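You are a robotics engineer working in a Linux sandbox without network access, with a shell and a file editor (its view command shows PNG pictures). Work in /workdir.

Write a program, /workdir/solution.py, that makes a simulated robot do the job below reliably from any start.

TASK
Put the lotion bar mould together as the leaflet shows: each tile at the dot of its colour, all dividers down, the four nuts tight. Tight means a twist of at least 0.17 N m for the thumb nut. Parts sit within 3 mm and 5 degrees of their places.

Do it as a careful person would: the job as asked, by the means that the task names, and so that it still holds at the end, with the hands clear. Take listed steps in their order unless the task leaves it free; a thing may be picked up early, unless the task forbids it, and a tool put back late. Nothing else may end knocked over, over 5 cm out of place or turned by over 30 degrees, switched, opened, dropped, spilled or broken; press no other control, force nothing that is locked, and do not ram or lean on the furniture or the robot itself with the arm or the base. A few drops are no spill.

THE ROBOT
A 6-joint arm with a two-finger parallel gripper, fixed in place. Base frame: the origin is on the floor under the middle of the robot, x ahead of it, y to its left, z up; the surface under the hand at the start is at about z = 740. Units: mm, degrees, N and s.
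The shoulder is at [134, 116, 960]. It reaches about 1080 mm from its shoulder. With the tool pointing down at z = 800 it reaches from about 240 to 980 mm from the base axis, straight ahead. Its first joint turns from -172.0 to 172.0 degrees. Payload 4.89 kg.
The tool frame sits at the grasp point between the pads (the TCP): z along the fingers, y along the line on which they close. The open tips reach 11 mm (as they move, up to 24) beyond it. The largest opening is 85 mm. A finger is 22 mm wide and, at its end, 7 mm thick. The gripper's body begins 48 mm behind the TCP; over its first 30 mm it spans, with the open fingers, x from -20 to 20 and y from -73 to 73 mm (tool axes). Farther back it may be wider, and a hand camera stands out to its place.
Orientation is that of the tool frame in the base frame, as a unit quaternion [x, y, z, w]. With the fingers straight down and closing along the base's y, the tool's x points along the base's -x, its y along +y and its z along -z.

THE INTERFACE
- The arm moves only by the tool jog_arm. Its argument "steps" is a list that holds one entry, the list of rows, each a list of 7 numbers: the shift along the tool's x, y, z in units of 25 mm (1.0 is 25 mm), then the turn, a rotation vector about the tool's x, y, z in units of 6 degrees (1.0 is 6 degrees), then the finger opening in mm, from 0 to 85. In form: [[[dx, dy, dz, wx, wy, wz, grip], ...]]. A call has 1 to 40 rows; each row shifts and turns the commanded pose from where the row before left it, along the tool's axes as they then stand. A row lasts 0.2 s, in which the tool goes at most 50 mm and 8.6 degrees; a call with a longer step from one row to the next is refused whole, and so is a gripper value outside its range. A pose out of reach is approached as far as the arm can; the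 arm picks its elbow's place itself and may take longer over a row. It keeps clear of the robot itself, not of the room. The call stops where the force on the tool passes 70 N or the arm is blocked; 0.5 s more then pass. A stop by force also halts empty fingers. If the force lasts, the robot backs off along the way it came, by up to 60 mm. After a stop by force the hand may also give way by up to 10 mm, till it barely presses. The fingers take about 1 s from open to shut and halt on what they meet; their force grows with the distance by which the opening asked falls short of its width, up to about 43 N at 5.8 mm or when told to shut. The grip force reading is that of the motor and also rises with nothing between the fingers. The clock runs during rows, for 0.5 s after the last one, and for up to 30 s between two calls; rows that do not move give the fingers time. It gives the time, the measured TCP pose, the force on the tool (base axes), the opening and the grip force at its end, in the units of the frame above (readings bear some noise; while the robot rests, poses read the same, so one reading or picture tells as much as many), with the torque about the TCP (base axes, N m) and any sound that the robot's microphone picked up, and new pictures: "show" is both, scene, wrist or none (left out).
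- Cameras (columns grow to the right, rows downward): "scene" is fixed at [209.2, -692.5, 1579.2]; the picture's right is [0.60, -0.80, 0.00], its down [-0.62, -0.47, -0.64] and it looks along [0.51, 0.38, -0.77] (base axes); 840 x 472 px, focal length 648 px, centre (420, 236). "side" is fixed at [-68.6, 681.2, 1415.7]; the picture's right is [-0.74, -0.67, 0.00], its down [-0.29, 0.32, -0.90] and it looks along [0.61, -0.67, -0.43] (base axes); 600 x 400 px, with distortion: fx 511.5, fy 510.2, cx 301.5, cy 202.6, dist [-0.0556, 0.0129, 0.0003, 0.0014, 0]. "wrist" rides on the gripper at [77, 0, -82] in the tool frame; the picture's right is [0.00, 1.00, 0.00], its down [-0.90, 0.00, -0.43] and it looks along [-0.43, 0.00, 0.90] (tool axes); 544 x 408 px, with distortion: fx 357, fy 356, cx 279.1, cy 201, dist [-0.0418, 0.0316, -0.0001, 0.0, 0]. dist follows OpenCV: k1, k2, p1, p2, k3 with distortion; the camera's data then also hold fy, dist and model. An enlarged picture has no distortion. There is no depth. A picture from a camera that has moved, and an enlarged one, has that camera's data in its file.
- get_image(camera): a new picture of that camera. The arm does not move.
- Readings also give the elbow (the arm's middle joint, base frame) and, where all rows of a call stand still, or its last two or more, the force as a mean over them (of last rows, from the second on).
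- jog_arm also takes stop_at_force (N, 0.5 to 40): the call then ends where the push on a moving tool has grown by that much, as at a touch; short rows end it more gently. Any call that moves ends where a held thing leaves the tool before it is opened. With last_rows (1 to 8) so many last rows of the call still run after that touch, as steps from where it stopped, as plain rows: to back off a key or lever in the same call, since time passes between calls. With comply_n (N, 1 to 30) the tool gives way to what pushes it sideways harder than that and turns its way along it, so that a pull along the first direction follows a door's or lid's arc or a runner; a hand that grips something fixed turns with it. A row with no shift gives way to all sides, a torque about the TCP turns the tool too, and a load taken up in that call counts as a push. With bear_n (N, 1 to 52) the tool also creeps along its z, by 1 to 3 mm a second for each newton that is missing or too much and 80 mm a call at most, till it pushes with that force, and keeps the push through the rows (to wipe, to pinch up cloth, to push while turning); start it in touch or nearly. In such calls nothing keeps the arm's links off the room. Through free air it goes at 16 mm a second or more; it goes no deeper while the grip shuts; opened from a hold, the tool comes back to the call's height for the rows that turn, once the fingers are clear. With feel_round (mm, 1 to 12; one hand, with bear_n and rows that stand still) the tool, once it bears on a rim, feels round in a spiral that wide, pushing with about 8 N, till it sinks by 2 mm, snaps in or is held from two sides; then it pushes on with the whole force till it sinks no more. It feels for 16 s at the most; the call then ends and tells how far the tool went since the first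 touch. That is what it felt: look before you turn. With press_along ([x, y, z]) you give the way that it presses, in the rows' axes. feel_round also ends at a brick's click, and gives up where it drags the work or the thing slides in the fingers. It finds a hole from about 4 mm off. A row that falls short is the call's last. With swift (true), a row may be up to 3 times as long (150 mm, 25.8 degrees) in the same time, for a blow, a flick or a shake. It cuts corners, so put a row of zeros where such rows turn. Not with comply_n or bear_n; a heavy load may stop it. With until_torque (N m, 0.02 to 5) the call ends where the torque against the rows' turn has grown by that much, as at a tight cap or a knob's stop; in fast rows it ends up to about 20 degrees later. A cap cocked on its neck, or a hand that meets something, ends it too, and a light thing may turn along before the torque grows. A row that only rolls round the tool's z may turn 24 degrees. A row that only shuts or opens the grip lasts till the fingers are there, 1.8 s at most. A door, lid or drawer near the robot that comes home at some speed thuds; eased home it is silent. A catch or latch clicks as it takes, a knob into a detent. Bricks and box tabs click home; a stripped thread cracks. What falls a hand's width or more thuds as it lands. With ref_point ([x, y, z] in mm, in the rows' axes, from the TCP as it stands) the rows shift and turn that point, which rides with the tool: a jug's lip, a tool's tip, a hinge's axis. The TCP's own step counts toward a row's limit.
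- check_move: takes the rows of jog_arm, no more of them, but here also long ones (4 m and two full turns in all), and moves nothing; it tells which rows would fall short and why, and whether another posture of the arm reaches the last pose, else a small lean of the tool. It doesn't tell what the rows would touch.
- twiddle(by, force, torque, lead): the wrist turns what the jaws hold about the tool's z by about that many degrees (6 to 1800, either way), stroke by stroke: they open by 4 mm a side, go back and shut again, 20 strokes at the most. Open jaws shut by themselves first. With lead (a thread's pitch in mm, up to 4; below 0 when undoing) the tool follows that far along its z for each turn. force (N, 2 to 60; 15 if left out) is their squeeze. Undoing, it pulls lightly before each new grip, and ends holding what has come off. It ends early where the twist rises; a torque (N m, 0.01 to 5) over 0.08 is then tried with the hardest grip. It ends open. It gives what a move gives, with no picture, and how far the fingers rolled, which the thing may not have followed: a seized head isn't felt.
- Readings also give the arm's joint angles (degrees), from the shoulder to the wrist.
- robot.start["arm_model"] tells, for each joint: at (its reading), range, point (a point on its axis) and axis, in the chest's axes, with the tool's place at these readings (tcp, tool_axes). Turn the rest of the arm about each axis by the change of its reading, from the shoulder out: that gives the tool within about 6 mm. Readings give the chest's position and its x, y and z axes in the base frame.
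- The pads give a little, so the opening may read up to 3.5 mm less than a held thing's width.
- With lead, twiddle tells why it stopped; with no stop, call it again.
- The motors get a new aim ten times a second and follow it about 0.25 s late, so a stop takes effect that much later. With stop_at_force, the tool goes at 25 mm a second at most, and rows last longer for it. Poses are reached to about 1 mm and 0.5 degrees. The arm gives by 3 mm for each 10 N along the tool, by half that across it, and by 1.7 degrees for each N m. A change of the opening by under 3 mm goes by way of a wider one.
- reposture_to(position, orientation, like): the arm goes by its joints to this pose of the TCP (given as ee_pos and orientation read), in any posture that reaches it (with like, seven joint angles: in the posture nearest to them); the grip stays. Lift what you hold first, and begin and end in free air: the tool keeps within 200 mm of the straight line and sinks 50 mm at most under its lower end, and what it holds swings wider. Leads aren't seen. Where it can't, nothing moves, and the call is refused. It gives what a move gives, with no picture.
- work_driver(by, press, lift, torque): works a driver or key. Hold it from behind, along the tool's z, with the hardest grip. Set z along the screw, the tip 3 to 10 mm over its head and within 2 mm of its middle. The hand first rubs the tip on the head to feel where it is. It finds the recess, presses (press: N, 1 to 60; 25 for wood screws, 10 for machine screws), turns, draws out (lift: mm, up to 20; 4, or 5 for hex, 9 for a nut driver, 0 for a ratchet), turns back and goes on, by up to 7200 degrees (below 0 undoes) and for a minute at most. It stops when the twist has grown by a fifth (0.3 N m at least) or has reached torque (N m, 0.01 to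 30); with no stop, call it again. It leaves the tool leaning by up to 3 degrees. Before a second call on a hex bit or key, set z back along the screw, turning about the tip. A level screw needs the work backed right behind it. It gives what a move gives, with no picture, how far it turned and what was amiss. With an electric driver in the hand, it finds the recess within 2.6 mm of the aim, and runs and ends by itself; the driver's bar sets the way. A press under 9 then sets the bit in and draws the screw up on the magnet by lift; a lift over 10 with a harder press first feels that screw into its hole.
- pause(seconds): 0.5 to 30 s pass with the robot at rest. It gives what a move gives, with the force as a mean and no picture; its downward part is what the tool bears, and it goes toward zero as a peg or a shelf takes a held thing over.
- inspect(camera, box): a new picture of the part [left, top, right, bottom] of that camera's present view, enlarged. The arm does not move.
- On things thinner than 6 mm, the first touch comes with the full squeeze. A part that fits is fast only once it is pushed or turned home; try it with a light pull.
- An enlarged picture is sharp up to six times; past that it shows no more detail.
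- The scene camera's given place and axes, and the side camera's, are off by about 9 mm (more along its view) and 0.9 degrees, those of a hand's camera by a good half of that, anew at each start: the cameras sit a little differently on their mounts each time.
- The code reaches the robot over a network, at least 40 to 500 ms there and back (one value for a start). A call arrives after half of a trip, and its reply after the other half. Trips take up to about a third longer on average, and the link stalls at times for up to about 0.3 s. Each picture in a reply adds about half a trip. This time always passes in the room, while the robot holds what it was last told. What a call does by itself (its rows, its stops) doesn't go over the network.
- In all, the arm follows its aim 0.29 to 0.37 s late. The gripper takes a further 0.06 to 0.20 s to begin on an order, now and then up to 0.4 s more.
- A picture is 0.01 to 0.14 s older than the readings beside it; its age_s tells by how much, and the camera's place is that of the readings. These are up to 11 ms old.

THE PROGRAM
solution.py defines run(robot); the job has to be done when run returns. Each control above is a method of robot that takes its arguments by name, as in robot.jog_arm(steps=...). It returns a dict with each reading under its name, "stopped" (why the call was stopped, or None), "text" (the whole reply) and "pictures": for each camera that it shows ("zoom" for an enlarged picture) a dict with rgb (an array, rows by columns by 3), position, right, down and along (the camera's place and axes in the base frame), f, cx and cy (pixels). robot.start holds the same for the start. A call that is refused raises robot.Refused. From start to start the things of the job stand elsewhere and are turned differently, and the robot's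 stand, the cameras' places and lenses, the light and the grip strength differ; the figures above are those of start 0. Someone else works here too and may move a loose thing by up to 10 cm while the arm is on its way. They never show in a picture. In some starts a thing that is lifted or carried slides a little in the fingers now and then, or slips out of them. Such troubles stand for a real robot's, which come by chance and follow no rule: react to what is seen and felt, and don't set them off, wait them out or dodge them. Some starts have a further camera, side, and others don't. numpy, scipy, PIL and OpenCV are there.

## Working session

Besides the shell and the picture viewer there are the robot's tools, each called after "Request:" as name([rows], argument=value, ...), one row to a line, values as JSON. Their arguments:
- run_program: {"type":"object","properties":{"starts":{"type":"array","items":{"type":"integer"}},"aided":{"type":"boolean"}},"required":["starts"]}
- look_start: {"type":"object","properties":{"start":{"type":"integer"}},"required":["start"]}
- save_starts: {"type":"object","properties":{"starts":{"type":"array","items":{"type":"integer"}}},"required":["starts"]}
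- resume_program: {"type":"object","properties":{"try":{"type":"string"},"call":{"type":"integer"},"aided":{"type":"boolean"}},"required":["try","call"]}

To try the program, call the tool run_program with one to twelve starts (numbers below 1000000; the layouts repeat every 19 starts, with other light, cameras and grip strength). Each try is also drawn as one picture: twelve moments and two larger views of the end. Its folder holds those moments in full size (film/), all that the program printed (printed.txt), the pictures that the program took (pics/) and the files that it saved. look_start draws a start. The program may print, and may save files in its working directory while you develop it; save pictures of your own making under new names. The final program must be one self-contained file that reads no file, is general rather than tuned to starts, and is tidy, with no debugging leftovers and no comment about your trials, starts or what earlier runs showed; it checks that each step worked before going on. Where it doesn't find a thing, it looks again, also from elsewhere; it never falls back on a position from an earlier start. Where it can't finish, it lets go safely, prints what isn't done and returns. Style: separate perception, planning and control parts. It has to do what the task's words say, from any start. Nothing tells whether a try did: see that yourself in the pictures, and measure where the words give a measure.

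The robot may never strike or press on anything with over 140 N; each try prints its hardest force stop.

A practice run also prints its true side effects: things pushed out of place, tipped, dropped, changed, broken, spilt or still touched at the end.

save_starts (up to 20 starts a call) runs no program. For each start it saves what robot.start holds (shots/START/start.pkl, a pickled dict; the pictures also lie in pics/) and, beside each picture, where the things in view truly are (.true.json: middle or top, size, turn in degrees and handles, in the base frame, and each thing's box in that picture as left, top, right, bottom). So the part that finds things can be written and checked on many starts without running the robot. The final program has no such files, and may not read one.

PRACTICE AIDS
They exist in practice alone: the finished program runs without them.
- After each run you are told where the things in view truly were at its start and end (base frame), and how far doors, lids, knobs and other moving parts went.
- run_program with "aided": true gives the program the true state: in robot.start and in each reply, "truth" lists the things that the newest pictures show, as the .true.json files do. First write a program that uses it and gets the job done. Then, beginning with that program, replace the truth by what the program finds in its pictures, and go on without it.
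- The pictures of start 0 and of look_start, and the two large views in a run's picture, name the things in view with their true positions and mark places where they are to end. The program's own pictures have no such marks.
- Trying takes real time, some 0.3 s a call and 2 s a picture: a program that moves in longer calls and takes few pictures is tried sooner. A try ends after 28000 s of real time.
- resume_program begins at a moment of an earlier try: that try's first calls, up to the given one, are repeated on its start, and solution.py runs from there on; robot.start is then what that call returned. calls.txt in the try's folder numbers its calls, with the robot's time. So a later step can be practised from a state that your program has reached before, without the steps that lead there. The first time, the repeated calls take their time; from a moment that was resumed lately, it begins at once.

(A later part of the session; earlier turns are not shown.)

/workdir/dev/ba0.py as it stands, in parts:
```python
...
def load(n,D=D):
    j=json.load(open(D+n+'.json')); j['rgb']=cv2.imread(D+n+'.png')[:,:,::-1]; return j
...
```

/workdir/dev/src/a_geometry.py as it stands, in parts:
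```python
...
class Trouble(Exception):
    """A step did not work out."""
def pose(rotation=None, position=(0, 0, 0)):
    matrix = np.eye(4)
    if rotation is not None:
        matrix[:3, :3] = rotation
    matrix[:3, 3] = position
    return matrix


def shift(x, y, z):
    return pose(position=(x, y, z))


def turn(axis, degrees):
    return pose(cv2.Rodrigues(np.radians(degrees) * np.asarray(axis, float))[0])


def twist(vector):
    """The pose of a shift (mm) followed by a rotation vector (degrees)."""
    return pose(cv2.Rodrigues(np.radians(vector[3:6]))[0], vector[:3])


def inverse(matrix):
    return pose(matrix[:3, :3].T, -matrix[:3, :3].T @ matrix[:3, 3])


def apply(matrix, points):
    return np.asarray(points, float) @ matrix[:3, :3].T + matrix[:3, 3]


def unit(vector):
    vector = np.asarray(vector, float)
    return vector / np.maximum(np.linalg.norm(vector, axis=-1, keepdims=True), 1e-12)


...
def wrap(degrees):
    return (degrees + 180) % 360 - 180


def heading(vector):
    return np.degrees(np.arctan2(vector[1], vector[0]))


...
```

Request:
run_program(starts=[29,30,31,32,33,34,35,36,37], aided=true)

```text
start 29: the program ran to its end; ended at 41 s after 30 calls; force stops 0; side effects: none; picture: runs/007_start29/film.png
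truly, at the start (base frame, mm): mould base middle [583.0, -198.0, 766.0], turned -90.0 degrees; purple stamp tile middle [518.0, -421.0, 754.0], turned -85.0 degrees; yellow stamp tile middle [524.0, -496.0, 754.0], turned -85.0 degrees; blue stamp tile middle [531.0, -571.0, 754.0], turned -85.0 degrees; green stamp tile middle [595.0, -450.0, 754.0], turned -85.0 degrees; pink stamp tile middle [607.0, -594.0, 754.0], turned -153.0 degrees; grooved wall middle [623.0, 8.0, 765.0], turned 0.0 degrees; grooved wall middle [623.0, 73.0, 765.0], turned 0.0 degrees; divider plate middle [680.0, -387.0, 772.0], turned -85.0 degrees; divider plate middle [684.0, -425.0, 772.0], turned -85.0 degrees; divider plate middle [687.0, -463.0, 772.0], turned -85.0 degrees; divider plate middle [690.0, -501.0, 772.0], turned -85.0 degrees; divider plate middle [694.0, -538.0, 772.0], turned -85.0 degrees; divider plate middle [697.0, -576.0, 772.0], turned -85.0 degrees; thumb nut middle [380.0, 6.0, 753.0], turned 78.0 degrees; thumb nut middle [593.0, 152.0, 762.0], turned -180.0 degrees
truly, at the end (base frame, mm): mould base middle [583.0, -198.0, 766.0], turned -90.0 degrees; purple stamp tile middle [518.0, -421.0, 754.0], turned -85.0 degrees; yellow stamp tile middle [524.0, -496.0, 754.0], turned -85.0 degrees; blue stamp tile middle [531.0, -571.0, 754.0], turned -85.0 degrees; green stamp tile middle [595.0, -450.0, 754.0], turned -85.0 degrees; pink stamp tile middle [607.0, -594.0, 754.0], turned -153.0 degrees; grooved wall middle [623.0, 8.0, 765.0], turned 0.0 degrees; grooved wall middle [623.0, 73.0, 765.0], turned 0.0 degrees; divider plate middle [680.0, -387.0, 772.0], turned -85.0 degrees; divider plate middle [684.0, -425.0, 772.0], turned -85.0 degrees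; divider plate middle [687.0, -463.0, 772.0], turned -85.0 degrees; divider plate middle [690.0, -501.0, 772.0], turned -85.0 degrees; divider plate middle [694.0, -538.0, 772.0], turned -85.0 degrees; divider plate middle [697.0, -576.0, 772.0], turned -85.0 degrees; thumb nut middle [380.0, 6.0, 753.0], turned 78.0 degrees; thumb nut middle [593.0, 152.0, 762.0], turned -180.0 degrees

start 30: the program ran to its end; ended at 35 s after 30 calls; force stops 0; side effects: none; picture: runs/007_start30/film.png
truly, at the start (base frame, mm): mould base middle [583.0, -198.0, 766.0], turned -90.0 degrees; purple stamp tile middle [538.0, -417.0, 754.0], turned -89.0 degrees; yellow stamp tile middle [539.0, -492.0, 754.0], turned -89.0 degrees; blue stamp tile middle [540.0, -567.0, 754.0], turned -89.0 degrees; green stamp tile middle [613.0, -451.0, 754.0], turned -89.0 degrees; pink stamp tile middle [614.0, -531.0, 754.0], turned -89.0 degrees; grooved wall middle [617.0, 12.0, 765.0], turned -3.0 degrees; grooved wall middle [620.0, 77.0, 765.0], turned -3.0 degrees; divider plate middle [703.0, -394.0, 772.0], turned -89.0 degrees; divider plate middle [703.0, -432.0, 772.0], turned -89.0 degrees; divider plate middle [704.0, -470.0, 772.0], turned -89.0 degrees; divider plate middle [704.0, -508.0, 772.0], turned -89.0 degrees; divider plate middle [705.0, -546.0, 772.0], turned -89.0 degrees; divider plate middle [705.0, -584.0, 772.0], turned -89.0 degrees; thumb nut middle [534.0, 160.0, 762.0], turned 177.0 degrees; thumb nut middle [594.0, 157.0, 762.0], turned 177.0 degrees
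truly, at the end (base frame, mm): mould base middle [583.0, -198.0, 766.0], turned -90.0 degrees; purple stamp tile middle [538.0, -417.0, 754.0], turned -89.0 degrees; yellow stamp tile middle [539.0, -492.0, 754.0], turned -89.0 degrees; blue stamp tile middle [540.0, -567.0, 754.0], turned -89.0 degrees; green stamp tile middle [613.0, -451.0, 754.0], turned -89.0 degrees; pink stamp tile middle [614.0, -531.0, 754.0], turned -89.0 degrees; grooved wall middle [617.0, 12.0, 765.0], turned -3.0 degrees; grooved wall middle [620.0, 77.0, 765.0], turned -3.0 degrees; divider plate middle [703.0, -394.0, 772.0], turned -89.0 degrees; divider plate middle [703.0, -432.0, 772.0], turned -89.0 degrees; divider plate middle [704.0, -470.0, 772.0], turned -89.0 degrees; divider plate middle [704.0, -508.0, 772.0], turned -89.0 degrees; divider plate middle [705.0, -546.0, 772.0], turned -89.0 degrees; divider plate middle [705.0, -584.0, 772.0], turned -89.0 degrees; thumb nut middle [534.0, 160.0, 762.0], turned 177.0 degrees; thumb nut middle [594.0, 157.0, 762.0], turned 177.0 degrees

start 31: the program ran to its end; ended at 44 s after 30 calls; force stops 0; side effects: none; picture: runs/007_start31/film.png
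truly, at the start (base frame, mm): mould base middle [583.0, -198.0, 766.0], turned -90.0 degrees; purple stamp tile middle [533.0, -417.0, 754.0], turned -92.0 degrees; yellow stamp tile middle [531.0, -492.0, 754.0], turned -92.0 degrees; blue stamp tile middle [528.0, -567.0, 754.0], turned -92.0 degrees; green stamp tile middle [607.0, -455.0, 754.0], turned -92.0 degrees; pink stamp tile middle [604.0, -534.0, 754.0], turned -92.0 degrees; grooved wall middle [838.0, 158.0, 756.0], turned -100.0 degrees; grooved wall middle [623.0, 73.0, 765.0], turned 0.0 degrees; divider plate middle [699.0, -403.0, 772.0], turned -92.0 degrees; divider plate middle [698.0, -441.0, 772.0], turned -92.0 degrees; divider plate middle [696.0, -479.0, 772.0], turned -92.0 degrees; divider plate middle [695.0, -517.0, 772.0], turned -92.0 degrees; divider plate middle [694.0, -555.0, 772.0], turned -92.0 degrees; divider plate middle [692.0, -593.0, 772.0], turned -92.0 degrees; thumb nut middle [533.0, 152.0, 762.0], turned 180.0 degrees; thumb nut middle [593.0, 152.0, 762.0], turned 180.0 degrees
truly, at the end (base frame, mm): mould base middle [583.0, -198.0, 766.0], turned -90.0 degrees; purple stamp tile middle [533.0, -417.0, 754.0], turned -92.0 degrees; yellow stamp tile middle [531.0, -492.0, 754.0], turned -92.0 degrees; blue stamp tile middle [528.0, -567.0, 754.0], turned -92.0 degrees; green stamp tile middle [607.0, -455.0, 754.0], turned -92.0 degrees; pink stamp tile middle [604.0, -534.0, 754.0], turned -92.0 degrees; grooved wall middle [838.0, 158.0, 756.0], turned -100.0 degrees; grooved wall middle [623.0, 73.0, 765.0], turned 0.0 degrees; divider plate middle [699.0, -403.0, 772.0], turned -92.0 degrees; divider plate middle [698.0, -441.0, 772.0], turned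 -92.0 degrees; divider plate middle [696.0, -479.0, 772.0], turned -92.0 degrees; divider plate middle [695.0, -517.0, 772.0], turned -92.0 degrees; divider plate middle [694.0, -555.0, 772.0], turned -92.0 degrees; divider plate middle [692.0, -593.0, 772.0], turned -92.0 degrees; thumb nut middle [533.0, 152.0, 762.0], turned 180.0 degrees; thumb nut middle [593.0, 152.0, 762.0], turned 180.0 degrees

start 32: the program ran to its end; ended at 35 s after 30 calls; force stops 0; side effects: none; picture: runs/007_start32/film.png
truly, at the start (base frame, mm): mould base middle [583.0, -198.0, 766.0], turned -90.0 degrees; purple stamp tile middle [446.0, -476.0, 745.0], turned 169.0 degrees; yellow stamp tile middle [533.0, -478.0, 754.0], turned -90.0 degrees; blue stamp tile middle [533.0, -553.0, 754.0], turned -90.0 degrees; green stamp tile middle [608.0, -438.0, 754.0], turned -90.0 degrees; pink stamp tile middle [608.0, -518.0, 754.0], turned -90.0 degrees; grooved wall middle [814.0, 226.0, 756.0], turned 104.0 degrees; grooved wall middle [621.0, 71.0, 765.0], turned 1.0 degrees; divider plate middle [698.0, -383.0, 772.0], turned -90.0 degrees; divider plate middle [698.0, -421.0, 772.0], turned -90.0 degrees; divider plate middle [698.0, -459.0, 772.0], turned -90.0 degrees; divider plate middle [698.0, -497.0, 772.0], turned -90.0 degrees; divider plate middle [698.0, -535.0, 772.0], turned -90.0 degrees; divider plate middle [698.0, -573.0, 772.0], turned -90.0 degrees; thumb nut middle [530.0, 150.0, 762.0], turned -179.0 degrees; thumb nut middle [590.0, 150.0, 762.0], turned -179.0 degrees
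truly, at the end (base frame, mm): mould base middle [583.0, -198.0, 766.0], turned -90.0 degrees; purple stamp tile middle [446.0, -476.0, 745.0], turned 169.0 degrees; yellow stamp tile middle [533.0, -478.0, 754.0], turned -90.0 degrees; blue stamp tile middle [533.0, -553.0, 754.0], turned -90.0 degrees; green stamp tile middle [608.0, -438.0, 754.0], turned -90.0 degrees; pink stamp tile middle [608.0, -518.0, 754.0], turned -90.0 degrees; grooved wall middle [814.0, 226.0, 756.0], turned 104.0 degrees; grooved wall middle [621.0, 71.0, 765.0], turned 1.0 degrees; divider plate middle [698.0, -383.0, 772.0], turned -90.0 degrees; divider plate middle [698.0, -421.0, 772.0], turned -90.0 degrees; divider plate middle [698.0, -459.0, 772.0], turned -90.0 degrees; divider plate middle [698.0, -497.0, 772.0], turned -90.0 degrees; divider plate middle [698.0, -535.0, 772.0], turned -90.0 degrees; divider plate middle [698.0, -573.0, 772.0], turned -90.0 degrees; thumb nut middle [530.0, 150.0, 762.0], turned -179.0 degrees; thumb nut middle [590.0, 150.0, 762.0], turned -179.0 degrees

start 33: the program ran to its end; ended at 48 s after 30 calls; force stops 0; side effects: none; picture: runs/007_start33/film.png
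truly, at the start (base frame, mm): mould base middle [683.0, -248.0, 766.0], turned -90.0 degrees; purple stamp tile middle [637.0, -465.0, 754.0], turned -95.0 degrees; yellow stamp tile middle [630.0, -540.0, 754.0], turned -95.0 degrees; blue stamp tile middle [623.0, -615.0, 754.0], turned -95.0 degrees; green stamp tile middle [708.0, -507.0, 754.0], turned -95.0 degrees; pink stamp tile middle [698.0, -655.0, 754.0], turned 82.0 degrees; grooved wall middle [723.0, -41.0, 765.0], turned 0.0 degrees; grooved wall middle [967.0, 163.0, 756.0], turned -123.0 degrees; divider plate middle [803.0, -460.0, 772.0], turned -95.0 degrees; divider plate middle [799.0, -498.0, 772.0], turned -95.0 degrees; divider plate middle [796.0, -536.0, 772.0], turned -95.0 degrees; divider plate middle [792.0, -574.0, 772.0], turned -95.0 degrees; divider plate middle [789.0, -612.0, 772.0], turned -95.0 degrees; divider plate middle [786.0, -650.0, 772.0], turned -95.0 degrees; thumb nut middle [633.0, 103.0, 762.0], turned -180.0 degrees; thumb nut middle [693.0, 103.0, 762.0], turned -180.0 degrees
truly, at the end (base frame, mm): mould base middle [683.0, -248.0, 766.0], turned -90.0 degrees; purple stamp tile middle [637.0, -465.0, 754.0], turned -95.0 degrees; yellow stamp tile middle [630.0, -540.0, 754.0], turned -95.0 degrees; blue stamp tile middle [623.0, -615.0, 754.0], turned -95.0 degrees; green stamp tile middle [708.0, -507.0, 754.0], turned -95.0 degrees; pink stamp tile middle [698.0, -655.0, 754.0], turned 82.0 degrees; grooved wall middle [723.0, -41.0, 765.0], turned 0.0 degrees; grooved wall middle [967.0, 163.0, 756.0], turned -123.0 degrees; divider plate middle [803.0, -460.0, 772.0], turned -95.0 degrees; divider plate middle [799.0, -498.0, 772.0], turned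 -95.0 degrees; divider plate middle [796.0, -536.0, 772.0], turned -95.0 degrees; divider plate middle [792.0, -574.0, 772.0], turned -95.0 degrees; divider plate middle [789.0, -612.0, 772.0], turned -95.0 degrees; divider plate middle [786.0, -650.0, 772.0], turned -95.0 degrees; thumb nut middle [633.0, 103.0, 762.0], turned -180.0 degrees; thumb nut middle [693.0, 103.0, 762.0], turned -180.0 degrees

start 34: the program ran to its end; ended at 45 s after 30 calls; force stops 0; side effects: none; picture: runs/007_start34/film.png
truly, at the start (base frame, mm): mould base middle [633.0, -198.0, 766.0], turned -90.0 degrees; purple stamp tile middle [582.0, -415.0, 754.0], turned -88.0 degrees; yellow stamp tile middle [584.0, -490.0, 754.0], turned -88.0 degrees; blue stamp tile middle [586.0, -565.0, 754.0], turned -88.0 degrees; green stamp tile middle [658.0, -448.0, 754.0], turned -88.0 degrees; pink stamp tile middle [680.0, -579.0, 754.0], turned 169.0 degrees; grooved wall middle [674.0, -7.0, 765.0], turned 0.0 degrees; grooved wall middle [852.0, 54.0, 763.0], turned -5.0 degrees; divider plate middle [747.0, -390.0, 772.0], turned -88.0 degrees; divider plate middle [748.0, -428.0, 772.0], turned -88.0 degrees; divider plate middle [749.0, -466.0, 772.0], turned -88.0 degrees; divider plate middle [750.0, -504.0, 772.0], turned -88.0 degrees; divider plate middle [751.0, -542.0, 772.0], turned -88.0 degrees; divider plate middle [752.0, -580.0, 772.0], turned -88.0 degrees; thumb nut middle [584.0, 137.0, 762.0], turned -180.0 degrees; thumb nut middle [644.0, 137.0, 762.0], turned -180.0 degrees
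truly, at the end (base frame, mm): mould base middle [633.0, -198.0, 766.0], turned -90.0 degrees; purple stamp tile middle [582.0, -415.0, 754.0], turned -88.0 degrees; yellow stamp tile middle [584.0, -490.0, 754.0], turned -88.0 degrees; blue stamp tile middle [586.0, -565.0, 754.0], turned -88.0 degrees; green stamp tile middle [658.0, -448.0, 754.0], turned -88.0 degrees; pink stamp tile middle [680.0, -579.0, 754.0], turned 169.0 degrees; grooved wall middle [674.0, -7.0, 765.0], turned 0.0 degrees; grooved wall middle [852.0, 54.0, 763.0], turned -5.0 degrees; divider plate middle [747.0, -390.0, 772.0], turned -88.0 degrees; divider plate middle [748.0, -428.0, 772.0], turned -88.0 degrees; divider plate middle [749.0, -466.0, 772.0], turned -88.0 degrees; divider plate middle [750.0, -504.0, 772.0], turned -88.0 degrees; divider plate middle [751.0, -542.0, 772.0], turned -88.0 degrees; divider plate middle [752.0, -580.0, 772.0], turned -88.0 degrees; thumb nut middle [584.0, 137.0, 762.0], turned -180.0 degrees; thumb nut middle [644.0, 137.0, 762.0], turned -180.0 degrees

start 35: the program ran to its end; ended at 49 s after 30 calls; force stops 0; side effects: none; picture: runs/007_start35/film.png
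truly, at the start (base frame, mm): mould base middle [683.0, -148.0, 766.0], turned -90.0 degrees; purple stamp tile middle [630.0, -363.0, 754.0], turned -87.0 degrees; yellow stamp tile middle [472.0, -365.0, 745.0], turned 18.0 degrees; blue stamp tile middle [638.0, -513.0, 754.0], turned -87.0 degrees; green stamp tile middle [707.0, -394.0, 754.0], turned -87.0 degrees; pink stamp tile middle [711.0, -474.0, 754.0], turned -87.0 degrees; grooved wall middle [720.0, 59.0, 765.0], turned 4.0 degrees; grooved wall middle [890.0, 139.0, 763.0], turned -12.0 degrees; divider plate middle [793.0, -334.0, 772.0], turned -87.0 degrees; divider plate middle [796.0, -372.0, 772.0], turned -87.0 degrees; divider plate middle [798.0, -410.0, 772.0], turned -87.0 degrees; divider plate middle [800.0, -448.0, 772.0], turned -87.0 degrees; divider plate middle [802.0, -486.0, 772.0], turned -87.0 degrees; divider plate middle [804.0, -524.0, 772.0], turned -87.0 degrees; thumb nut middle [620.0, 196.0, 762.0], turned -176.0 degrees; thumb nut middle [680.0, 200.0, 762.0], turned -176.0 degrees
truly, at the end (base frame, mm): mould base middle [683.0, -148.0, 766.0], turned -90.0 degrees; purple stamp tile middle [630.0, -363.0, 754.0], turned -87.0 degrees; yellow stamp tile middle [472.0, -365.0, 745.0], turned 18.0 degrees; blue stamp tile middle [638.0, -513.0, 754.0], turned -87.0 degrees; green stamp tile middle [707.0, -394.0, 754.0], turned -87.0 degrees; pink stamp tile middle [711.0, -474.0, 754.0], turned -87.0 degrees; grooved wall middle [720.0, 59.0, 765.0], turned 4.0 degrees; grooved wall middle [890.0, 139.0, 763.0], turned -12.0 degrees; divider plate middle [793.0, -334.0, 772.0], turned -87.0 degrees; divider plate middle [796.0, -372.0, 772.0], turned -87.0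 degrees; divider plate middle [798.0, -410.0, 772.0], turned -87.0 degrees; divider plate middle [800.0, -448.0, 772.0], turned -87.0 degrees; divider plate middle [802.0, -486.0, 772.0], turned -87.0 degrees; divider plate middle [804.0, -524.0, 772.0], turned -87.0 degrees; thumb nut middle [620.0, 196.0, 762.0], turned -176.0 degrees; thumb nut middle [680.0, 200.0, 762.0], turned -176.0 degrees

start 36: the program ran to its end; ended at 36 s after 30 calls; force stops 0; side effects: none; picture: runs/007_start36/film.png
truly, at the start (base frame, mm): mould base middle [633.0, -198.0, 766.0], turned -90.0 degrees; purple stamp tile middle [576.0, -398.0, 754.0], turned -94.0 degrees; yellow stamp tile middle [571.0, -473.0, 754.0], turned -94.0 degrees; blue stamp tile middle [567.0, -547.0, 754.0], turned -94.0 degrees; green stamp tile middle [649.0, -438.0, 754.0], turned -94.0 degrees; pink stamp tile middle [644.0, -561.0, 754.0], turned -33.0 degrees; grooved wall middle [767.0, -123.0, 762.0], turned 87.0 degrees; grooved wall middle [661.0, 70.0, 765.0], turned -5.0 degrees; divider plate middle [742.0, -389.0, 772.0], turned -94.0 degrees; divider plate middle [740.0, -426.0, 772.0], turned -94.0 degrees; divider plate middle [737.0, -464.0, 772.0], turned -94.0 degrees; divider plate middle [735.0, -502.0, 772.0], turned -94.0 degrees; divider plate middle [732.0, -540.0, 772.0], turned -94.0 degrees; divider plate middle [730.0, -578.0, 772.0], turned -94.0 degrees; thumb nut middle [577.0, 157.0, 762.0], turned 175.0 degrees; thumb nut middle [637.0, 152.0, 762.0], turned 175.0 degrees
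truly, at the end (base frame, mm): mould base middle [633.0, -198.0, 766.0], turned -90.0 degrees; purple stamp tile middle [576.0, -398.0, 754.0], turned -94.0 degrees; yellow stamp tile middle [571.0, -473.0, 754.0], turned -94.0 degrees; blue stamp tile middle [567.0, -547.0, 754.0], turned -94.0 degrees; green stamp tile middle [649.0, -438.0, 754.0], turned -94.0 degrees; pink stamp tile middle [644.0, -561.0, 754.0], turned -33.0 degrees; grooved wall middle [767.0, -123.0, 762.0], turned 87.0 degrees; grooved wall middle [661.0, 70.0, 765.0], turned -5.0 degrees; divider plate middle [742.0, -389.0, 772.0], turned -94.0 degrees; divider plate middle [740.0, -426.0, 772.0], turned -94.0 degrees; divider plate middle [737.0, -464.0, 772.0], turned -94.0 degrees; divider plate middle [735.0, -502.0, 772.0], turned -94.0 degrees; divider plate middle [732.0, -540.0, 772.0], turned -94.0 degrees; divider plate middle [730.0, -578.0, 772.0], turned -94.0 degrees; thumb nut middle [577.0, 157.0, 762.0], turned 175.0 degrees; thumb nut middle [637.0, 152.0, 762.0], turned 175.0 degrees

start 37: the program ran to its end; ended at 43 s after 30 calls; force stops 0; side effects: none; picture: runs/007_start37/film.png
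truly, at the start (base frame, mm): mould base middle [583.0, -198.0, 766.0], turned -90.0 degrees; purple stamp tile middle [533.0, -403.0, 754.0], turned -90.0 degrees; yellow stamp tile middle [533.0, -478.0, 754.0], turned -90.0 degrees; blue stamp tile middle [533.0, -553.0, 754.0], turned -90.0 degrees; green stamp tile middle [608.0, -438.0, 754.0], turned -90.0 degrees; pink stamp tile middle [609.0, -611.0, 752.0], turned -24.0 degrees; grooved wall middle [620.0, 0.0, 765.0], turned 4.0 degrees; grooved wall middle [615.0, 65.0, 765.0], turned 4.0 degrees; divider plate middle [698.0, -383.0, 772.0], turned -90.0 degrees; divider plate middle [698.0, -421.0, 772.0], turned -90.0 degrees; divider plate middle [698.0, -459.0, 772.0], turned -90.0 degrees; divider plate middle [698.0, -497.0, 772.0], turned -90.0 degrees; divider plate middle [698.0, -535.0, 772.0], turned -90.0 degrees; divider plate middle [698.0, -573.0, 772.0], turned -90.0 degrees; thumb nut middle [520.0, 137.0, 762.0], turned -176.0 degrees; thumb nut middle [579.0, 141.0, 762.0], turned -176.0 degrees
truly, at the end (base frame, mm): mould base middle [583.0, -198.0, 766.0], turned -90.0 degrees; purple stamp tile middle [533.0, -403.0, 754.0], turned -90.0 degrees; yellow stamp tile middle [533.0, -478.0, 754.0], turned -90.0 degrees; blue stamp tile middle [533.0, -553.0, 754.0], turned -90.0 degrees; green stamp tile middle [608.0, -438.0, 754.0], turned -90.0 degrees; pink stamp tile middle [609.0, -611.0, 752.0], turned -24.0 degrees; grooved wall middle [620.0, 0.0, 765.0], turned 4.0 degrees; grooved wall middle [615.0, 65.0, 765.0], turned 4.0 degrees; divider plate middle [698.0, -383.0, 772.0], turned -90.0 degrees; divider plate middle [698.0, -421.0, 772.0], turned -90.0 degrees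; divider plate middle [698.0, -459.0, 772.0], turned -90.0 degrees; divider plate middle [698.0, -497.0, 772.0], turned -90.0 degrees; divider plate middle [698.0, -535.0, 772.0], turned -90.0 degrees; divider plate middle [698.0, -573.0, 772.0], turned -90.0 degrees; thumb nut middle [520.0, 137.0, 762.0], turned -176.0 degrees; thumb nut middle [579.0, 141.0, 762.0], turned -176.0 degrees
```

```bash
cd /workdir; python3 -c "
import cv2,numpy as np
f=lambda n:cv2.imread('runs/006_start24/'+n+'.png')[:408]
cv2.imwrite('/tmp/m2.png',np.vstack([np.hstack([f(x) for x in r.split()]) for r in ['v1 v2 v4','v0 v3 v5','o0 c0 c2']]))
"
```

```text
(no output)
```

View /tmp/m2.png

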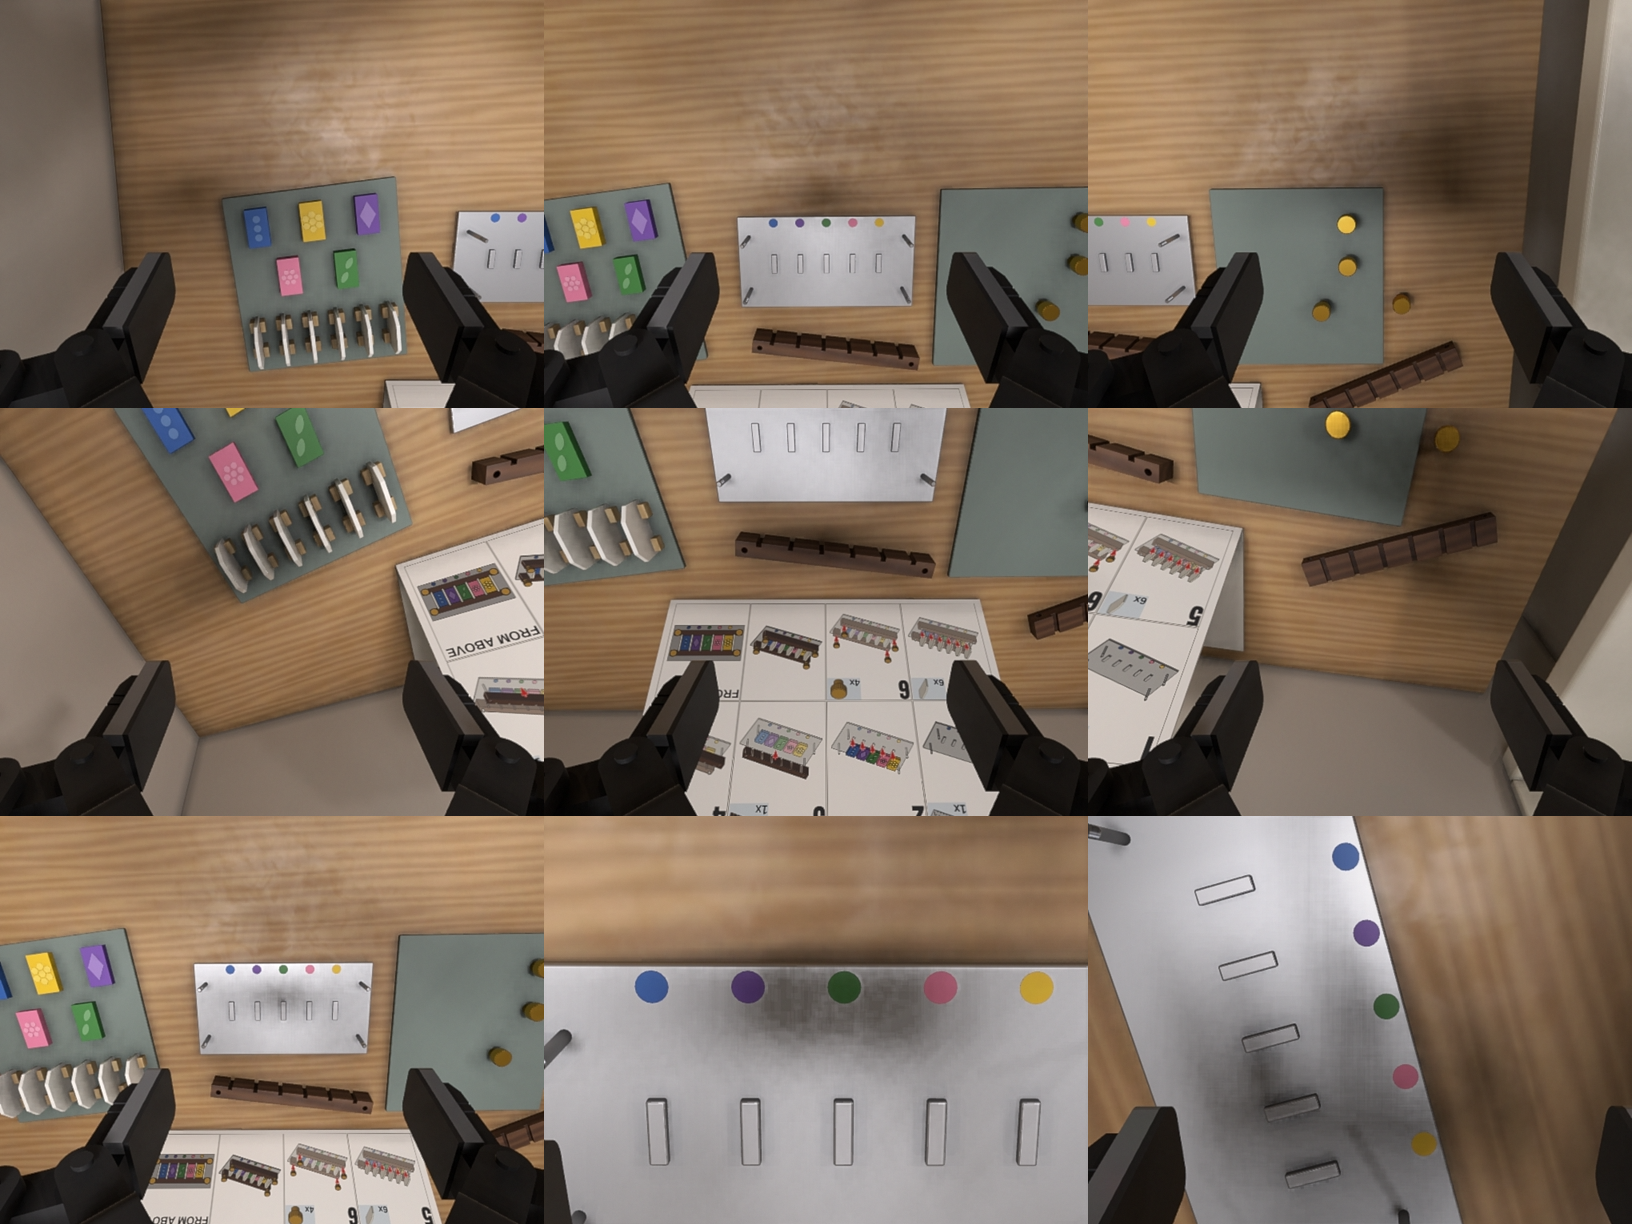

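```bash
cd /workdir/dev; cat > src/b_models.py <<'E'
# ======================================================================================================
# Models: the hand, the mould and its parts
# ======================================================================================================

TABLE_HEIGHT = 740.0
CAMERA = pose(Rotation.from_matrix(np.array([[0, 1, 0], [-0.9032, 0, -0.4293], [-0.4293, 0, 0.9032]]).T).as_matrix(),
              (77, 0, -82))

# The mould's frame lies in the middle of the plate's top, with x across the plate, away from the dots.
PLATE = np.array([136.0, 250.0, 7.0])
PITCH = 37.0
DOT_RADIUS = 6.5
DOTS = np.array([[-59.0, PITCH * k, 0] for k in range(-2, 3)])
HUES = {'yellow': 47, 'green': 115, 'blue': 216, 'purple': 270, 'pink': 343}
E
cat > src/c1_view.py <<'E'


# ======================================================================================================
# Perception
# ======================================================================================================

class View:
    """An undistorted picture of the hand camera. `mount` is the camera's true pose on the tool."""

    def __init__(self, picture, mount=CAMERA, white=(1, 1, 1), opening=85.0):
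        axes = np.column_stack([picture['right'], picture['down'], picture['along']])
        self.tool = pose(Rotation.from_matrix(axes).as_matrix(), picture['position']) @ inverse(CAMERA)
        self.focal = picture['f']
        self.centre = np.array([picture['cx'], picture['cy']]) - 0.5
        self.raw = np.asarray(picture['rgb'], np.float32) / 255
        self.size = np.array(self.raw.shape[1::-1])
        self.opening = opening
        self.adjust(mount, white)

    def adjust(self, mount, white):
        self.camera = self.tool @ mount
        self.eye = self.camera[:3, 3]
        self.rgb = cv2.GaussianBlur(self.raw, (0, 0), 0.7) / np.float32(white)
        self.hue, self.saturation, self.value = cv2.split(cv2.cvtColor(self.rgb, cv2.COLOR_RGB2HSV))

    def project(self, points, camera=None):
        local = apply(inverse(self.camera if camera is None else camera), points)
        return local[..., :2] / np.maximum(local[..., 2:], 1.0) * self.focal + self.centre

    def rays(self, pixels):
        flat = (np.asarray(pixels, float) - self.centre) / self.focal
        return np.concatenate([flat, np.ones(flat.shape[:-1] + (1,))], -1) @ self.camera[:3, :3].T

    def on_level(self, pixels, height):
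        rays = self.rays(pixels)
        return self.eye + rays * (height - self.eye[2]) / np.minimum(rays[..., 2:], -1e-3)

    def scale(self, point):
        """Pixels per mm at a point."""
        return self.focal / max(apply(inverse(self.camera), point)[2], 1.0)

    def contains(self, pixels, border=2):
        return np.all((pixels >= border) & (pixels <= self.size - 1 - border), -1)

    def sample(self, image, pixels):
        grid = np.asarray(pixels, np.float32).reshape(-1, pixels.shape[-2], 2)
        values = cv2.remap(image, grid, None, cv2.INTER_LINEAR, borderMode=cv2.BORDER_REPLICATE)
        return values.reshape(pixels.shape[:-1] + image.shape[2:])

    def mask(self, colour):
        """Pixels that have one of the tiles' colours."""
        off = np.abs(wrap(self.hue - HUES[colour]))
        if colour == 'yellow':
            return (wrap(self.hue - 38) > 0) & (off < 20) & (self.saturation > 0.42) & (self.value > 0.12)
        if colour == 'green':
            return (off < 28) & (self.saturation > 0.27) & (self.value > 0.07)
        return (off < 22) & (self.saturation > 0.2) & (self.value > 0.09)


def blobs(mask, least):
    """The pixel coordinates of each connected region with at least so many pixels."""
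    labels, _ = ndimage.label(mask)
    for number, box in enumerate(ndimage.find_objects(labels), 1):
        rows, columns = np.nonzero(labels[box] == number)
        if len(rows) >= least:
            yield np.column_stack([columns + box[1].start, rows + box[0].start])


def find_dots(view, level):
    """Colour, pixel and place of every round spot that is as large as a dot of the mould."""
    spots = []
    for colour in HUES:
        for pixels in blobs(ndimage.binary_opening(view.mask(colour), iterations=1), 12):
            points = view.on_level(pixels, level)
            radii = 2 * np.sqrt(np.linalg.eigvalsh(np.cov(points[:, :2].T)))
            if radii[0] > 0.65 * DOT_RADIUS and radii[1] < 1.3 * DOT_RADIUS and view.contains(pixels).all():
                spots.append((colour, pixels.mean(0), points.mean(0)))
    return spots


def find_mould(view, level):
    """The mould's rough pose and its dots' colours, from five spots in an even row; None if not in view."""
    spots = find_dots(view, level)
    places = np.array([spot[2] for spot in spots])
    for first, last in itertools.permutations(places, 2):
        if abs(np.linalg.norm(last - first) / (4 * PITCH) - 1) > 0.08:
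            continue
        gaps = np.linalg.norm(np.linspace(first, last, 5)[:, None] - places, axis=2)
        colours = [spots[k][0] for k in gaps.argmin(1)]
        if gaps.min(1).max() > 4 or len(set(colours)) < 5:
            continue
        frame = shift(*(first + last) / 2) @ turn(Z, heading(last - first) - 90) @ shift(*-DOTS[2])
        inside, outside = (view.sample(view.saturation, view.project(apply(frame, DOTS + [offset, 0, 0])))
                           for offset in (22, -22))
        if np.median(inside) < np.median(outside):
            return frame, colours
    return None


def white_of(view, mould):
    """The camera's colour cast, read off the bare metal plate."""
    grid = np.array([[x, y, 0] for x in range(-45, 60, 8) for y in range(-90, 91, 12)])
    pixels = view.project(apply(mould, grid))
    colours = view.sample(view.raw, pixels[view.contains(pixels)])
    colours = colours[colours.max(1) < max(0.97, np.percentile(colours.max(1), 20) + 1e-3)]
    colours = colours[colours.sum(1) >= np.median(colours.sum(1))]
    return np.median(colours / colours.mean(1, keepdims=True), 0)


def dot_pixels(view, mould, colours):
    """The middle of each dot to a fraction of a pixel, by its index, from the rim where its colour fades."""
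    found = {}
    spots = find_dots(view, mould[2, 3])
    spokes = np.linspace(0, 2 * np.pi, 40, endpoint=False)
    spokes = np.column_stack([np.cos(spokes), np.sin(spokes), 0 * spokes])
    radii = np.linspace(DOT_RADIUS - 2, DOT_RADIUS + 1.6, 37)
    chroma = view.rgb - view.rgb.mean(2, keepdims=True)
    for index, (colour, expected) in enumerate(zip(colours, apply(mould, DOTS))):
        near = [place for name, _, place in spots if name == colour and np.linalg.norm(place - expected) < 30]
        if not near:
            continue
        middle = near[0]
        for _ in range(2):
            profiles = view.sample(chroma, view.project(middle + spokes[:, None] * radii[:, None]))
            slope = -np.gradient(profiles @ unit(profiles[:, :5].mean((0, 1))), axis=1)
            weight = np.maximum(slope - 0.5 * slope.max(1, keepdims=True), 0) + 1e-9
            rim = weight @ radii / weight.sum(1)
            circle = least_squares(lambda c: spokes[:, :2] @ c[:2] + c[2] - rim, [0, 0, DOT_RADIUS],
                                   loss='soft_l1', f_scale=0.1).x
            middle = middle + [circle[0], circle[1], 0]
        found[index] = view.project(middle)
    return found


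def calibrate(views, mould, colours):
    """Fit the camera's mount and the mould's pose to the dots. Returns both and the misfit in mm."""
    sightings = [(view, dot_pixels(view, mould, colours)) for view in views]
    sightings = [(view, list(dots), np.array(list(dots.values()))) for view, dots in sightings if len(dots) >= 3]
    if len(sightings) < 5:
        raise Trouble('the dots were seen too seldom to calibrate the hand camera')

    def poses(values):
        return CAMERA @ twist(values[:6]), mould @ shift(*values[6:9]) @ turn(Z, values[9])

    def misfit(values):
        mount, frame = poses(values)
        dots = apply(frame, DOTS)
        return np.concatenate([(view.project(dots[indices], view.tool @ mount) - pixels).ravel() / view.scale(dots[2])
                               for view, indices, pixels in sightings])

    fit = least_squares(misfit, least_squares(misfit, np.zeros(10)).x, loss='soft_l1', f_scale=0.15)
    return *poses(fit.x), np.sqrt(np.mean(fit.fun ** 2))
E
cat > lib.py <<'E'
import glob, json, os, sys, pickle
_src=''.join(open(f).read() for f in sorted(glob.glob('/workdir/dev/src/*.py')))
open('/tmp/lib_src.py','w').write(_src)
exec(compile(_src,'/tmp/lib_src.py','exec'))
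np.set_printoptions(precision=2,suppress=True,linewidth=170)
def pic(path):
    j=json.load(open(path+'.json')); j['rgb']=cv2.imread(path+'.png')[:,:,::-1].copy(); return j
SURVEYS=sorted(glob.glob('/workdir/runs/00[67]_start*/'),key=lambda d:int(d.split('start')[1][:-1]))
E
cat > t_cal.py <<'E'
from lib import *
out={}
for D in SURVEYS:
    v=View(pic(D+'o0')); f=find_mould(v,747)
    if f is None: print(D,'none',[(s[0],s[2].round()) for s in find_dots(v,747)]); continue
    w=white_of(v,f[0]); vs=[View(pic(D+f'c{i}'),white=w) for i in range(6)]
    mount,m,e=calibrate(vs,*f)
    tr=[t for t in json.load(open(D+'truth.json')) if t['name']=='mould base']
    S=[(v,dot_pixels(v,f[0],f[1])) for v in vs]
    def mis(x,mode):
        r=[]
        for v,d in S:
            P=apply(m@shift(*x[6:9])@turn(Z,x[9]),DOTS*[1,1+x[10]*(mode&1),1])[list(d)]
            r.append(((v.project(P,v.tool@mount@twist(x[:6]))-v.centre)*(1+x[11]*(mode>>1))+v.centre-np.array(list(d.values()))).ravel()/v.scale(P[0]))
        return np.concatenate(r+[x[10:]*1e-3])
    a=least_squares(mis,np.zeros(12),args=(1,)); b=least_squares(mis,np.zeros(12),args=(3,))
    M=inverse(CAMERA)@mount
    print(D[-3:-1],[len(d) for _,d in S],w,M[:3,3],m[:3,3]-(tr[0]['centre'] if tr else 0)*np.array([1,1,0]),'%.2f e%.3f'%(heading(m[:3,0]),e),'pitch %.2f e%.3f | pitch %.2f f %.4f e%.3f'%(37*(1+a.x[10]),a.fun.std(),37*(1+b.x[10]),b.x[11],b.fun.std()))
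    out[D]=(mount,m,w,f[1])
pickle.dump(out,open('cal.pkl','wb'))
E
python3 t_cal.py
```

```text
19 [5, 5, 5, 5, 5, 5] [1.05 1.   0.95] [0.1  4.78 0.45] [ -0.74  -0.71 748.09] 0.12 e0.093 pitch 37.05 e0.095 | pitch 37.96 f -0.0256 e0.070
20 [5, 5, 5, 5, 5, 5] [1.02 1.01 0.98] [-1.09  1.52 -2.88] [ -0.43   0.53 748.18] -0.03 e0.082 pitch 37.05 e0.080 | pitch 36.90 f 0.0040 e0.080
/workdir/runs/006_start21/ none [('yellow', array([ 530., -126.,  747.])), ('blue', array([ 530., -271.,  747.])), ('purple', array([ 530., -235.,  747.])), ('pink', array([ 530., -162.,  747.]))]
22 [5, 5, 5, 5, 5, 5] [1.06 1.   0.94] [-5.23 -5.2  -2.82] [ -0.49   0.1  748.33] 0.02 e0.116 pitch 37.01 e0.117 | pitch 37.96 f -0.0273 e0.099
/workdir/runs/006_start23/ none [('yellow', array([ 523., -221.,  747.])), ('blue', array([ 525., -369.,  747.])), ('purple', array([ 524., -332.,  747.])), ('pink', array([ 524., -258.,  747.]))]
/workdir/runs/006_start24/ none [('yellow', array([ 519., -122.,  747.])), ('blue', array([ 519., -266.,  747.])), ('purple', array([ 519., -230.,  747.])), ('pink', array([ 519., -158.,  747.]))]
25 [5, 5, 5, 5, 5, 5] [0.98 1.02 1.  ] [ 1.36  0.49 -0.77] [  0.61   0.04 748.06] 0.22 e0.133 pitch 37.21 e0.129 | pitch 36.23 f 0.0269 e0.122
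26 [5, 5, 5, 5, 5, 5] [1.04 1.01 0.95] [-1.45 -1.15  4.76] [  0.48   0.52 748.34] -0.01 e0.079 pitch 37.06 e0.081 | pitch 36.33 f 0.0195 e0.074
27 [5, 5, 5, 5, 5, 5] [1.01 1.   0.99] [2.66 0.58 6.33] [ -0.67  -0.92 748.04] -0.15 e0.093 pitch 36.92 e0.090 | pitch 36.18 f 0.0209 e0.082
/workdir/runs/006_start28/ none [('yellow', array([ 522., -125.,  747.])), ('blue', array([ 521., -272.,  747.])), ('purple', array([ 521., -235.,  747.])), ('pink', array([ 522., -162.,  747.]))]
29 [5, 5, 5, 5, 5, 5] [1.05 1.   0.96] [2.21 1.8  9.72] [ -0.89   1.25 748.25] -0.00 e0.065 pitch 37.05 e0.065 | pitch 37.16 f -0.0031 e0.065
/workdir/runs/007_start30/ none [('yellow', array([ 524., -126.,  747.])), ('blue', array([ 524., -275.,  747.])), ('purple', array([ 524., -237.,  747.])), ('pink', array([ 524., -163.,  747.]))]
/workdir/runs/007_start31/ none [('yellow', array([ 521., -127.,  747.])), ('blue', array([ 521., -272.,  747.])), ('purple', array([ 521., -236.,  747.])), ('pink', array([ 521., -163.,  747.]))]
/workdir/runs/007_start32/ none [('yellow', array([ 528., -120.,  747.])), ('blue', array([ 526., -267.,  747.])), ('purple', array([ 527., -230.,  747.])), ('pink', array([ 527., -157.,  747.]))]
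33 [5, 5, 5, 5, 5, 5] [0.98 1.   1.02] [-4.11  2.5   2.02] [ -1.03  -0.13 747.97] -0.02 e0.080 pitch 37.26 e0.075 | pitch 37.76 f -0.0143 e0.066
/workdir/runs/007_start34/ none [('yellow', array([ 576., -124.,  747.])), ('blue', array([ 575., -272.,  747.])), ('purple', array([ 575., -235.,  747.])), ('pink', array([ 575., -161.,  747.]))]
35 [5, 5, 5, 5, 5, 5] [1.08 1.   0.92] [-2.2  -3.06  4.46] [ -0.37   0.57 748.17] -0.08 e0.109 pitch 37.10 e0.111 | pitch 35.76 f 0.0376 e0.088
36 [5, 5, 5, 4, 5, 5] [1.   1.01 0.99] [-2.58  1.69 13.38] [  0.74   0.71 748.4 ] 0.20 e0.113 pitch 37.20 e0.108 | pitch 37.74 f -0.0139 e0.106
37 [5, 5, 5, 5, 5, 5] [1.03 1.   0.97] [ 0.55 -4.86 -6.5 ] [ -0.99  -0.57 748.34] -0.07 e0.064 pitch 37.02 e0.064 | pitch 37.05 f -0.0007 e0.064
```

```bash
cd /workdir/dev; python3 - <<'E'
s=open('src/c1_view.py').read()
s=s.replace("""        colours = [spots[k][0] for k in gaps.argmin(1)]
        if gaps.min(1).max() > 4 or len(set(colours)) < 5:
            continue
""","""        colours = [spots[gap.argmin()][0] if gap.min() < 4 else None for gap in gaps]
        unseen = sorted(set(HUES) - set(colours))
        if len(unseen) > 1 or len(unseen) != colours.count(None):
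            continue
        colours = [colour or unseen[0] for colour in colours]
""")
open('src/c1_view.py','w').write(s)
E
sed -i 's/250.0, 7.0/250.0, 8.0/' src/b_models.py; sed -i 's/747/748/g' t_cal.py; python3 t_cal.py | cut -c1-100 | awk 'NR==3||NR==5||NR==6||NR==10||NR==12||NR==13||NR==14||NR==16'
cat > t_col.py <<'E'
from lib import *
cal=pickle.load(open('cal.pkl','rb')); S={}
def add(k,v,P):
    px=v.project(np.array(P)); ok=v.contains(px)&(px[:,1]<245)
    if ok.any(): S.setdefault(k,[]).append(v.sample(np.dstack([v.hue,v.saturation,v.value]),px[ok]))
for D,(mount,m,w,c) in cal.items():
    tr=json.load(open(D+'truth.json'))
    for i in range(6):
        v=View(pic(D+f'v{i}'),mount,w)
        add('table',v,apply(m,[[x,y,-8] for x in range(-350,-280,20) for y in range(-500,500,20)]+[[x,y,-8] for x in range(250,380,20) for y in range(-550,-300,20)]))
        add('mat',v,apply(m,[[x,y,0] for x in range(-50,120,10) for y in (165,300)]))
        for k in range(5): add('dot '+c[k],v,apply(m,DOTS[k:k+1]))
        for t in tr:
            T=shift(*t['centre'])@turn(Z,t['yaw']); n=t['name']
            if 'tile' in n: add(n,v,apply(T,[[x,y,5] for x in(-11,11) for y in (-22,22)])); add(n+' emb',v,apply(T,[[0,0,5.5]]))
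            if 'wall' in n and t['foot_top_z'][1]-t['foot_top_z'][0]==33:
                add('walltop',v,apply(T,[[x,0,16] for x in range(-90,91,10)]))
                s=np.sign(apply(inverse(T),v.eye)[1])
                if abs(apply(inverse(T),v.eye)[1])>100: add('wallside',v,apply(T,[[x,10*s,0] for x in (-74,-37,0,37,74)]))
            if 'nut' in n: add('nut',v,apply(T,[[0,0,12]]))
            if 'div' in n: add('div',v,apply(T,[[0,y,23] for y in (-10,0,10)]))
for k in sorted(S):
    a=np.vstack(S[k]); h=a[:,0]; m=np.median(h); h=m+wrap(h-m)
    print('%-22s %5d'%(k,len(a)),np.percentile(h,[1,10,50,90,99]).round(),np.percentile(a[:,1],[1,10,50,90,99]),np.percentile(a[:,2],[1,10,50,90,99]))
ims=[]
for D in list(cal)[:19]:
    p=pic(D+'v5')['rgb'][:280,60:,::-1]; p=p.copy(); cv2.putText(p,D[-3:-1],(5,25),0,.8,(0,0,255),2); ims.append(p)
ims.append(ims[0]*0)
cv2.imwrite('/tmp/m1.png',np.vstack([np.hstack(ims[k:k+4]) for k in range(0,20,4)]))
E
python3 t_col.py
```

```text
21 [5, 5, 5, 5, 5, 5] [1.02 1.   0.98] [  3.4    0.46 -11.72] [ -0.83   0.11 748.19] -0.29 e0.064 pi
23 [5, 5, 5, 5, 5, 5] [1.01 1.   0.99] [-1.82 -0.16  0.77] [ -0.03   1.04 748.6 ] 0.19 e0.114 pitch 
24 [5, 5, 5, 5, 5, 5] [1.01 0.99 1.  ] [ -4.59   3.26 -13.96] [ -0.89   0.21 748.02] -0.15 e0.074 pi
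28 [5, 5, 5, 5, 5, 5] [0.99 1.01 1.  ] [ 3.11  1.22 -4.35] [  1.    -1.46 748.12] -0.45 e0.124 pitch
30 [5, 5, 5, 5, 5, 5] [1.02 1.01 0.96] [2.11 0.17 2.51] [  1.01   0.19 748.43] -0.13 e0.080 pitch 37
31 [5, 5, 5, 5, 5, 5] [1.04 1.   0.96] [-3.13 -0.05 -8.71] [ -0.96  -0.43 748.1 ] -0.19 e0.082 pitch
32 [5, 5, 5, 5, 5, 5] [0.98 1.01 1.01] [-2.51 -0.8  -4.66] [  0.05   0.92 748.32] -0.06 e0.061 pitch
34 [5, 5, 5, 5, 5, 5] [0.97 1.   1.03] [ 2.72  3.5  -4.71] [ -0.36   0.98 748.02] 0.08 e0.099 pitch 
blue stamp tile          109 [217. 218. 219. 220. 221.] [0.53 0.55 0.58 0.64 0.65] [0.41 0.47 0.57 0.71 0.94]
blue stamp tile emb       36 [213. 214. 216. 216. 217.] [0.41 0.41 0.43 0.47 0.47] [0.52 0.55 0.68 0.79 0.97]
div                      548 [-130.   36.   44.  135.  208.] [0.01 0.02 0.05 0.08 0.11] [0.55 0.71 0.9  0.99 1.02]
dot blue                  37 [217. 218. 219. 220. 220.] [0.52 0.55 0.57 0.59 0.59] [0.53 0.57 0.67 0.85 0.96]
dot green                 25 [110. 111. 112. 114. 114.] [0.36 0.36 0.38 0.45 0.46] [0.38 0.41 0.47 0.58 0.62]
dot pink                  38 [324. 337. 342. 344. 345.] [0.24 0.33 0.39 0.41 0.41] [0.66 0.71 0.86 0.98 1.01]
dot purple                37 [266. 266. 267. 268. 269.] [0.39 0.42 0.43 0.45 0.46] [0.48 0.51 0.62 0.78 0.91]
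dot yellow                38 [45. 45. 48. 54. 62.] [0.55 0.64 0.7  0.72 0.73] [0.68 0.72 0.87 0.99 1.01]
green stamp tile         139 [111. 113. 114. 115. 116.] [0.38 0.4  0.44 0.46 0.47] [0.37 0.43 0.51 0.59 0.71]
green stamp tile emb      39 [112. 112. 114. 115. 116.] [0.34 0.38 0.41 0.45 0.46] [0.37 0.45 0.51 0.58 0.73]
mat                      723 [ 21.  29. 117. 131. 138.] [0.06 0.06 0.07 0.34 0.41] [0.21 0.31 0.41 0.5  0.62]
nut                       27 [39. 40. 44. 59. 66.] [0.16 0.52 0.71 0.77 0.8 ] [0.43 0.46 0.92 0.98 1.  ]
pink stamp tile           82 [343. 344. 345. 346. 349.] [0.41 0.42 0.43 0.45 0.46] [0.53 0.57 0.7  0.76 0.98]
pink stamp tile emb       20 [344. 344. 346. 346. 348.] [0.31 0.31 0.32 0.35 0.37] [0.57 0.61 0.73 0.81 0.96]
purple stamp tile        113 [266. 266. 267. 268. 269.] [0.41 0.44 0.46 0.47 0.47] [0.53 0.58 0.65 0.77 0.92]
purple stamp tile emb     37 [268. 268. 269. 270. 273.] [0.27 0.3  0.31 0.31 0.32] [0.63 0.68 0.75 0.89 1.01]
table                   5057 [29. 30. 32. 33. 34.] [0.37 0.39 0.43 0.48 0.51] [0.36 0.5  0.62 0.76 0.92]
wallside                 187 [23. 24. 26. 28. 39.] [0.27 0.42 0.47 0.59 0.66] [0.1  0.11 0.14 0.18 0.23]
walltop                  723 [18. 20. 21. 23. 24.] [0.27 0.31 0.35 0.4  0.46] [0.22 0.28 0.36 0.44 0.53]
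yellow stamp tile        111 [45. 45. 47. 52. 60.] [0.63 0.67 0.72 0.77 0.78] [0.69 0.76 0.91 0.96 1.  ]
yellow stamp tile emb     38 [46. 46. 48. 54. 60.] [0.47 0.51 0.56 0.6  0.6 ] [0.73 0.78 0.9  0.97 0.99]
```

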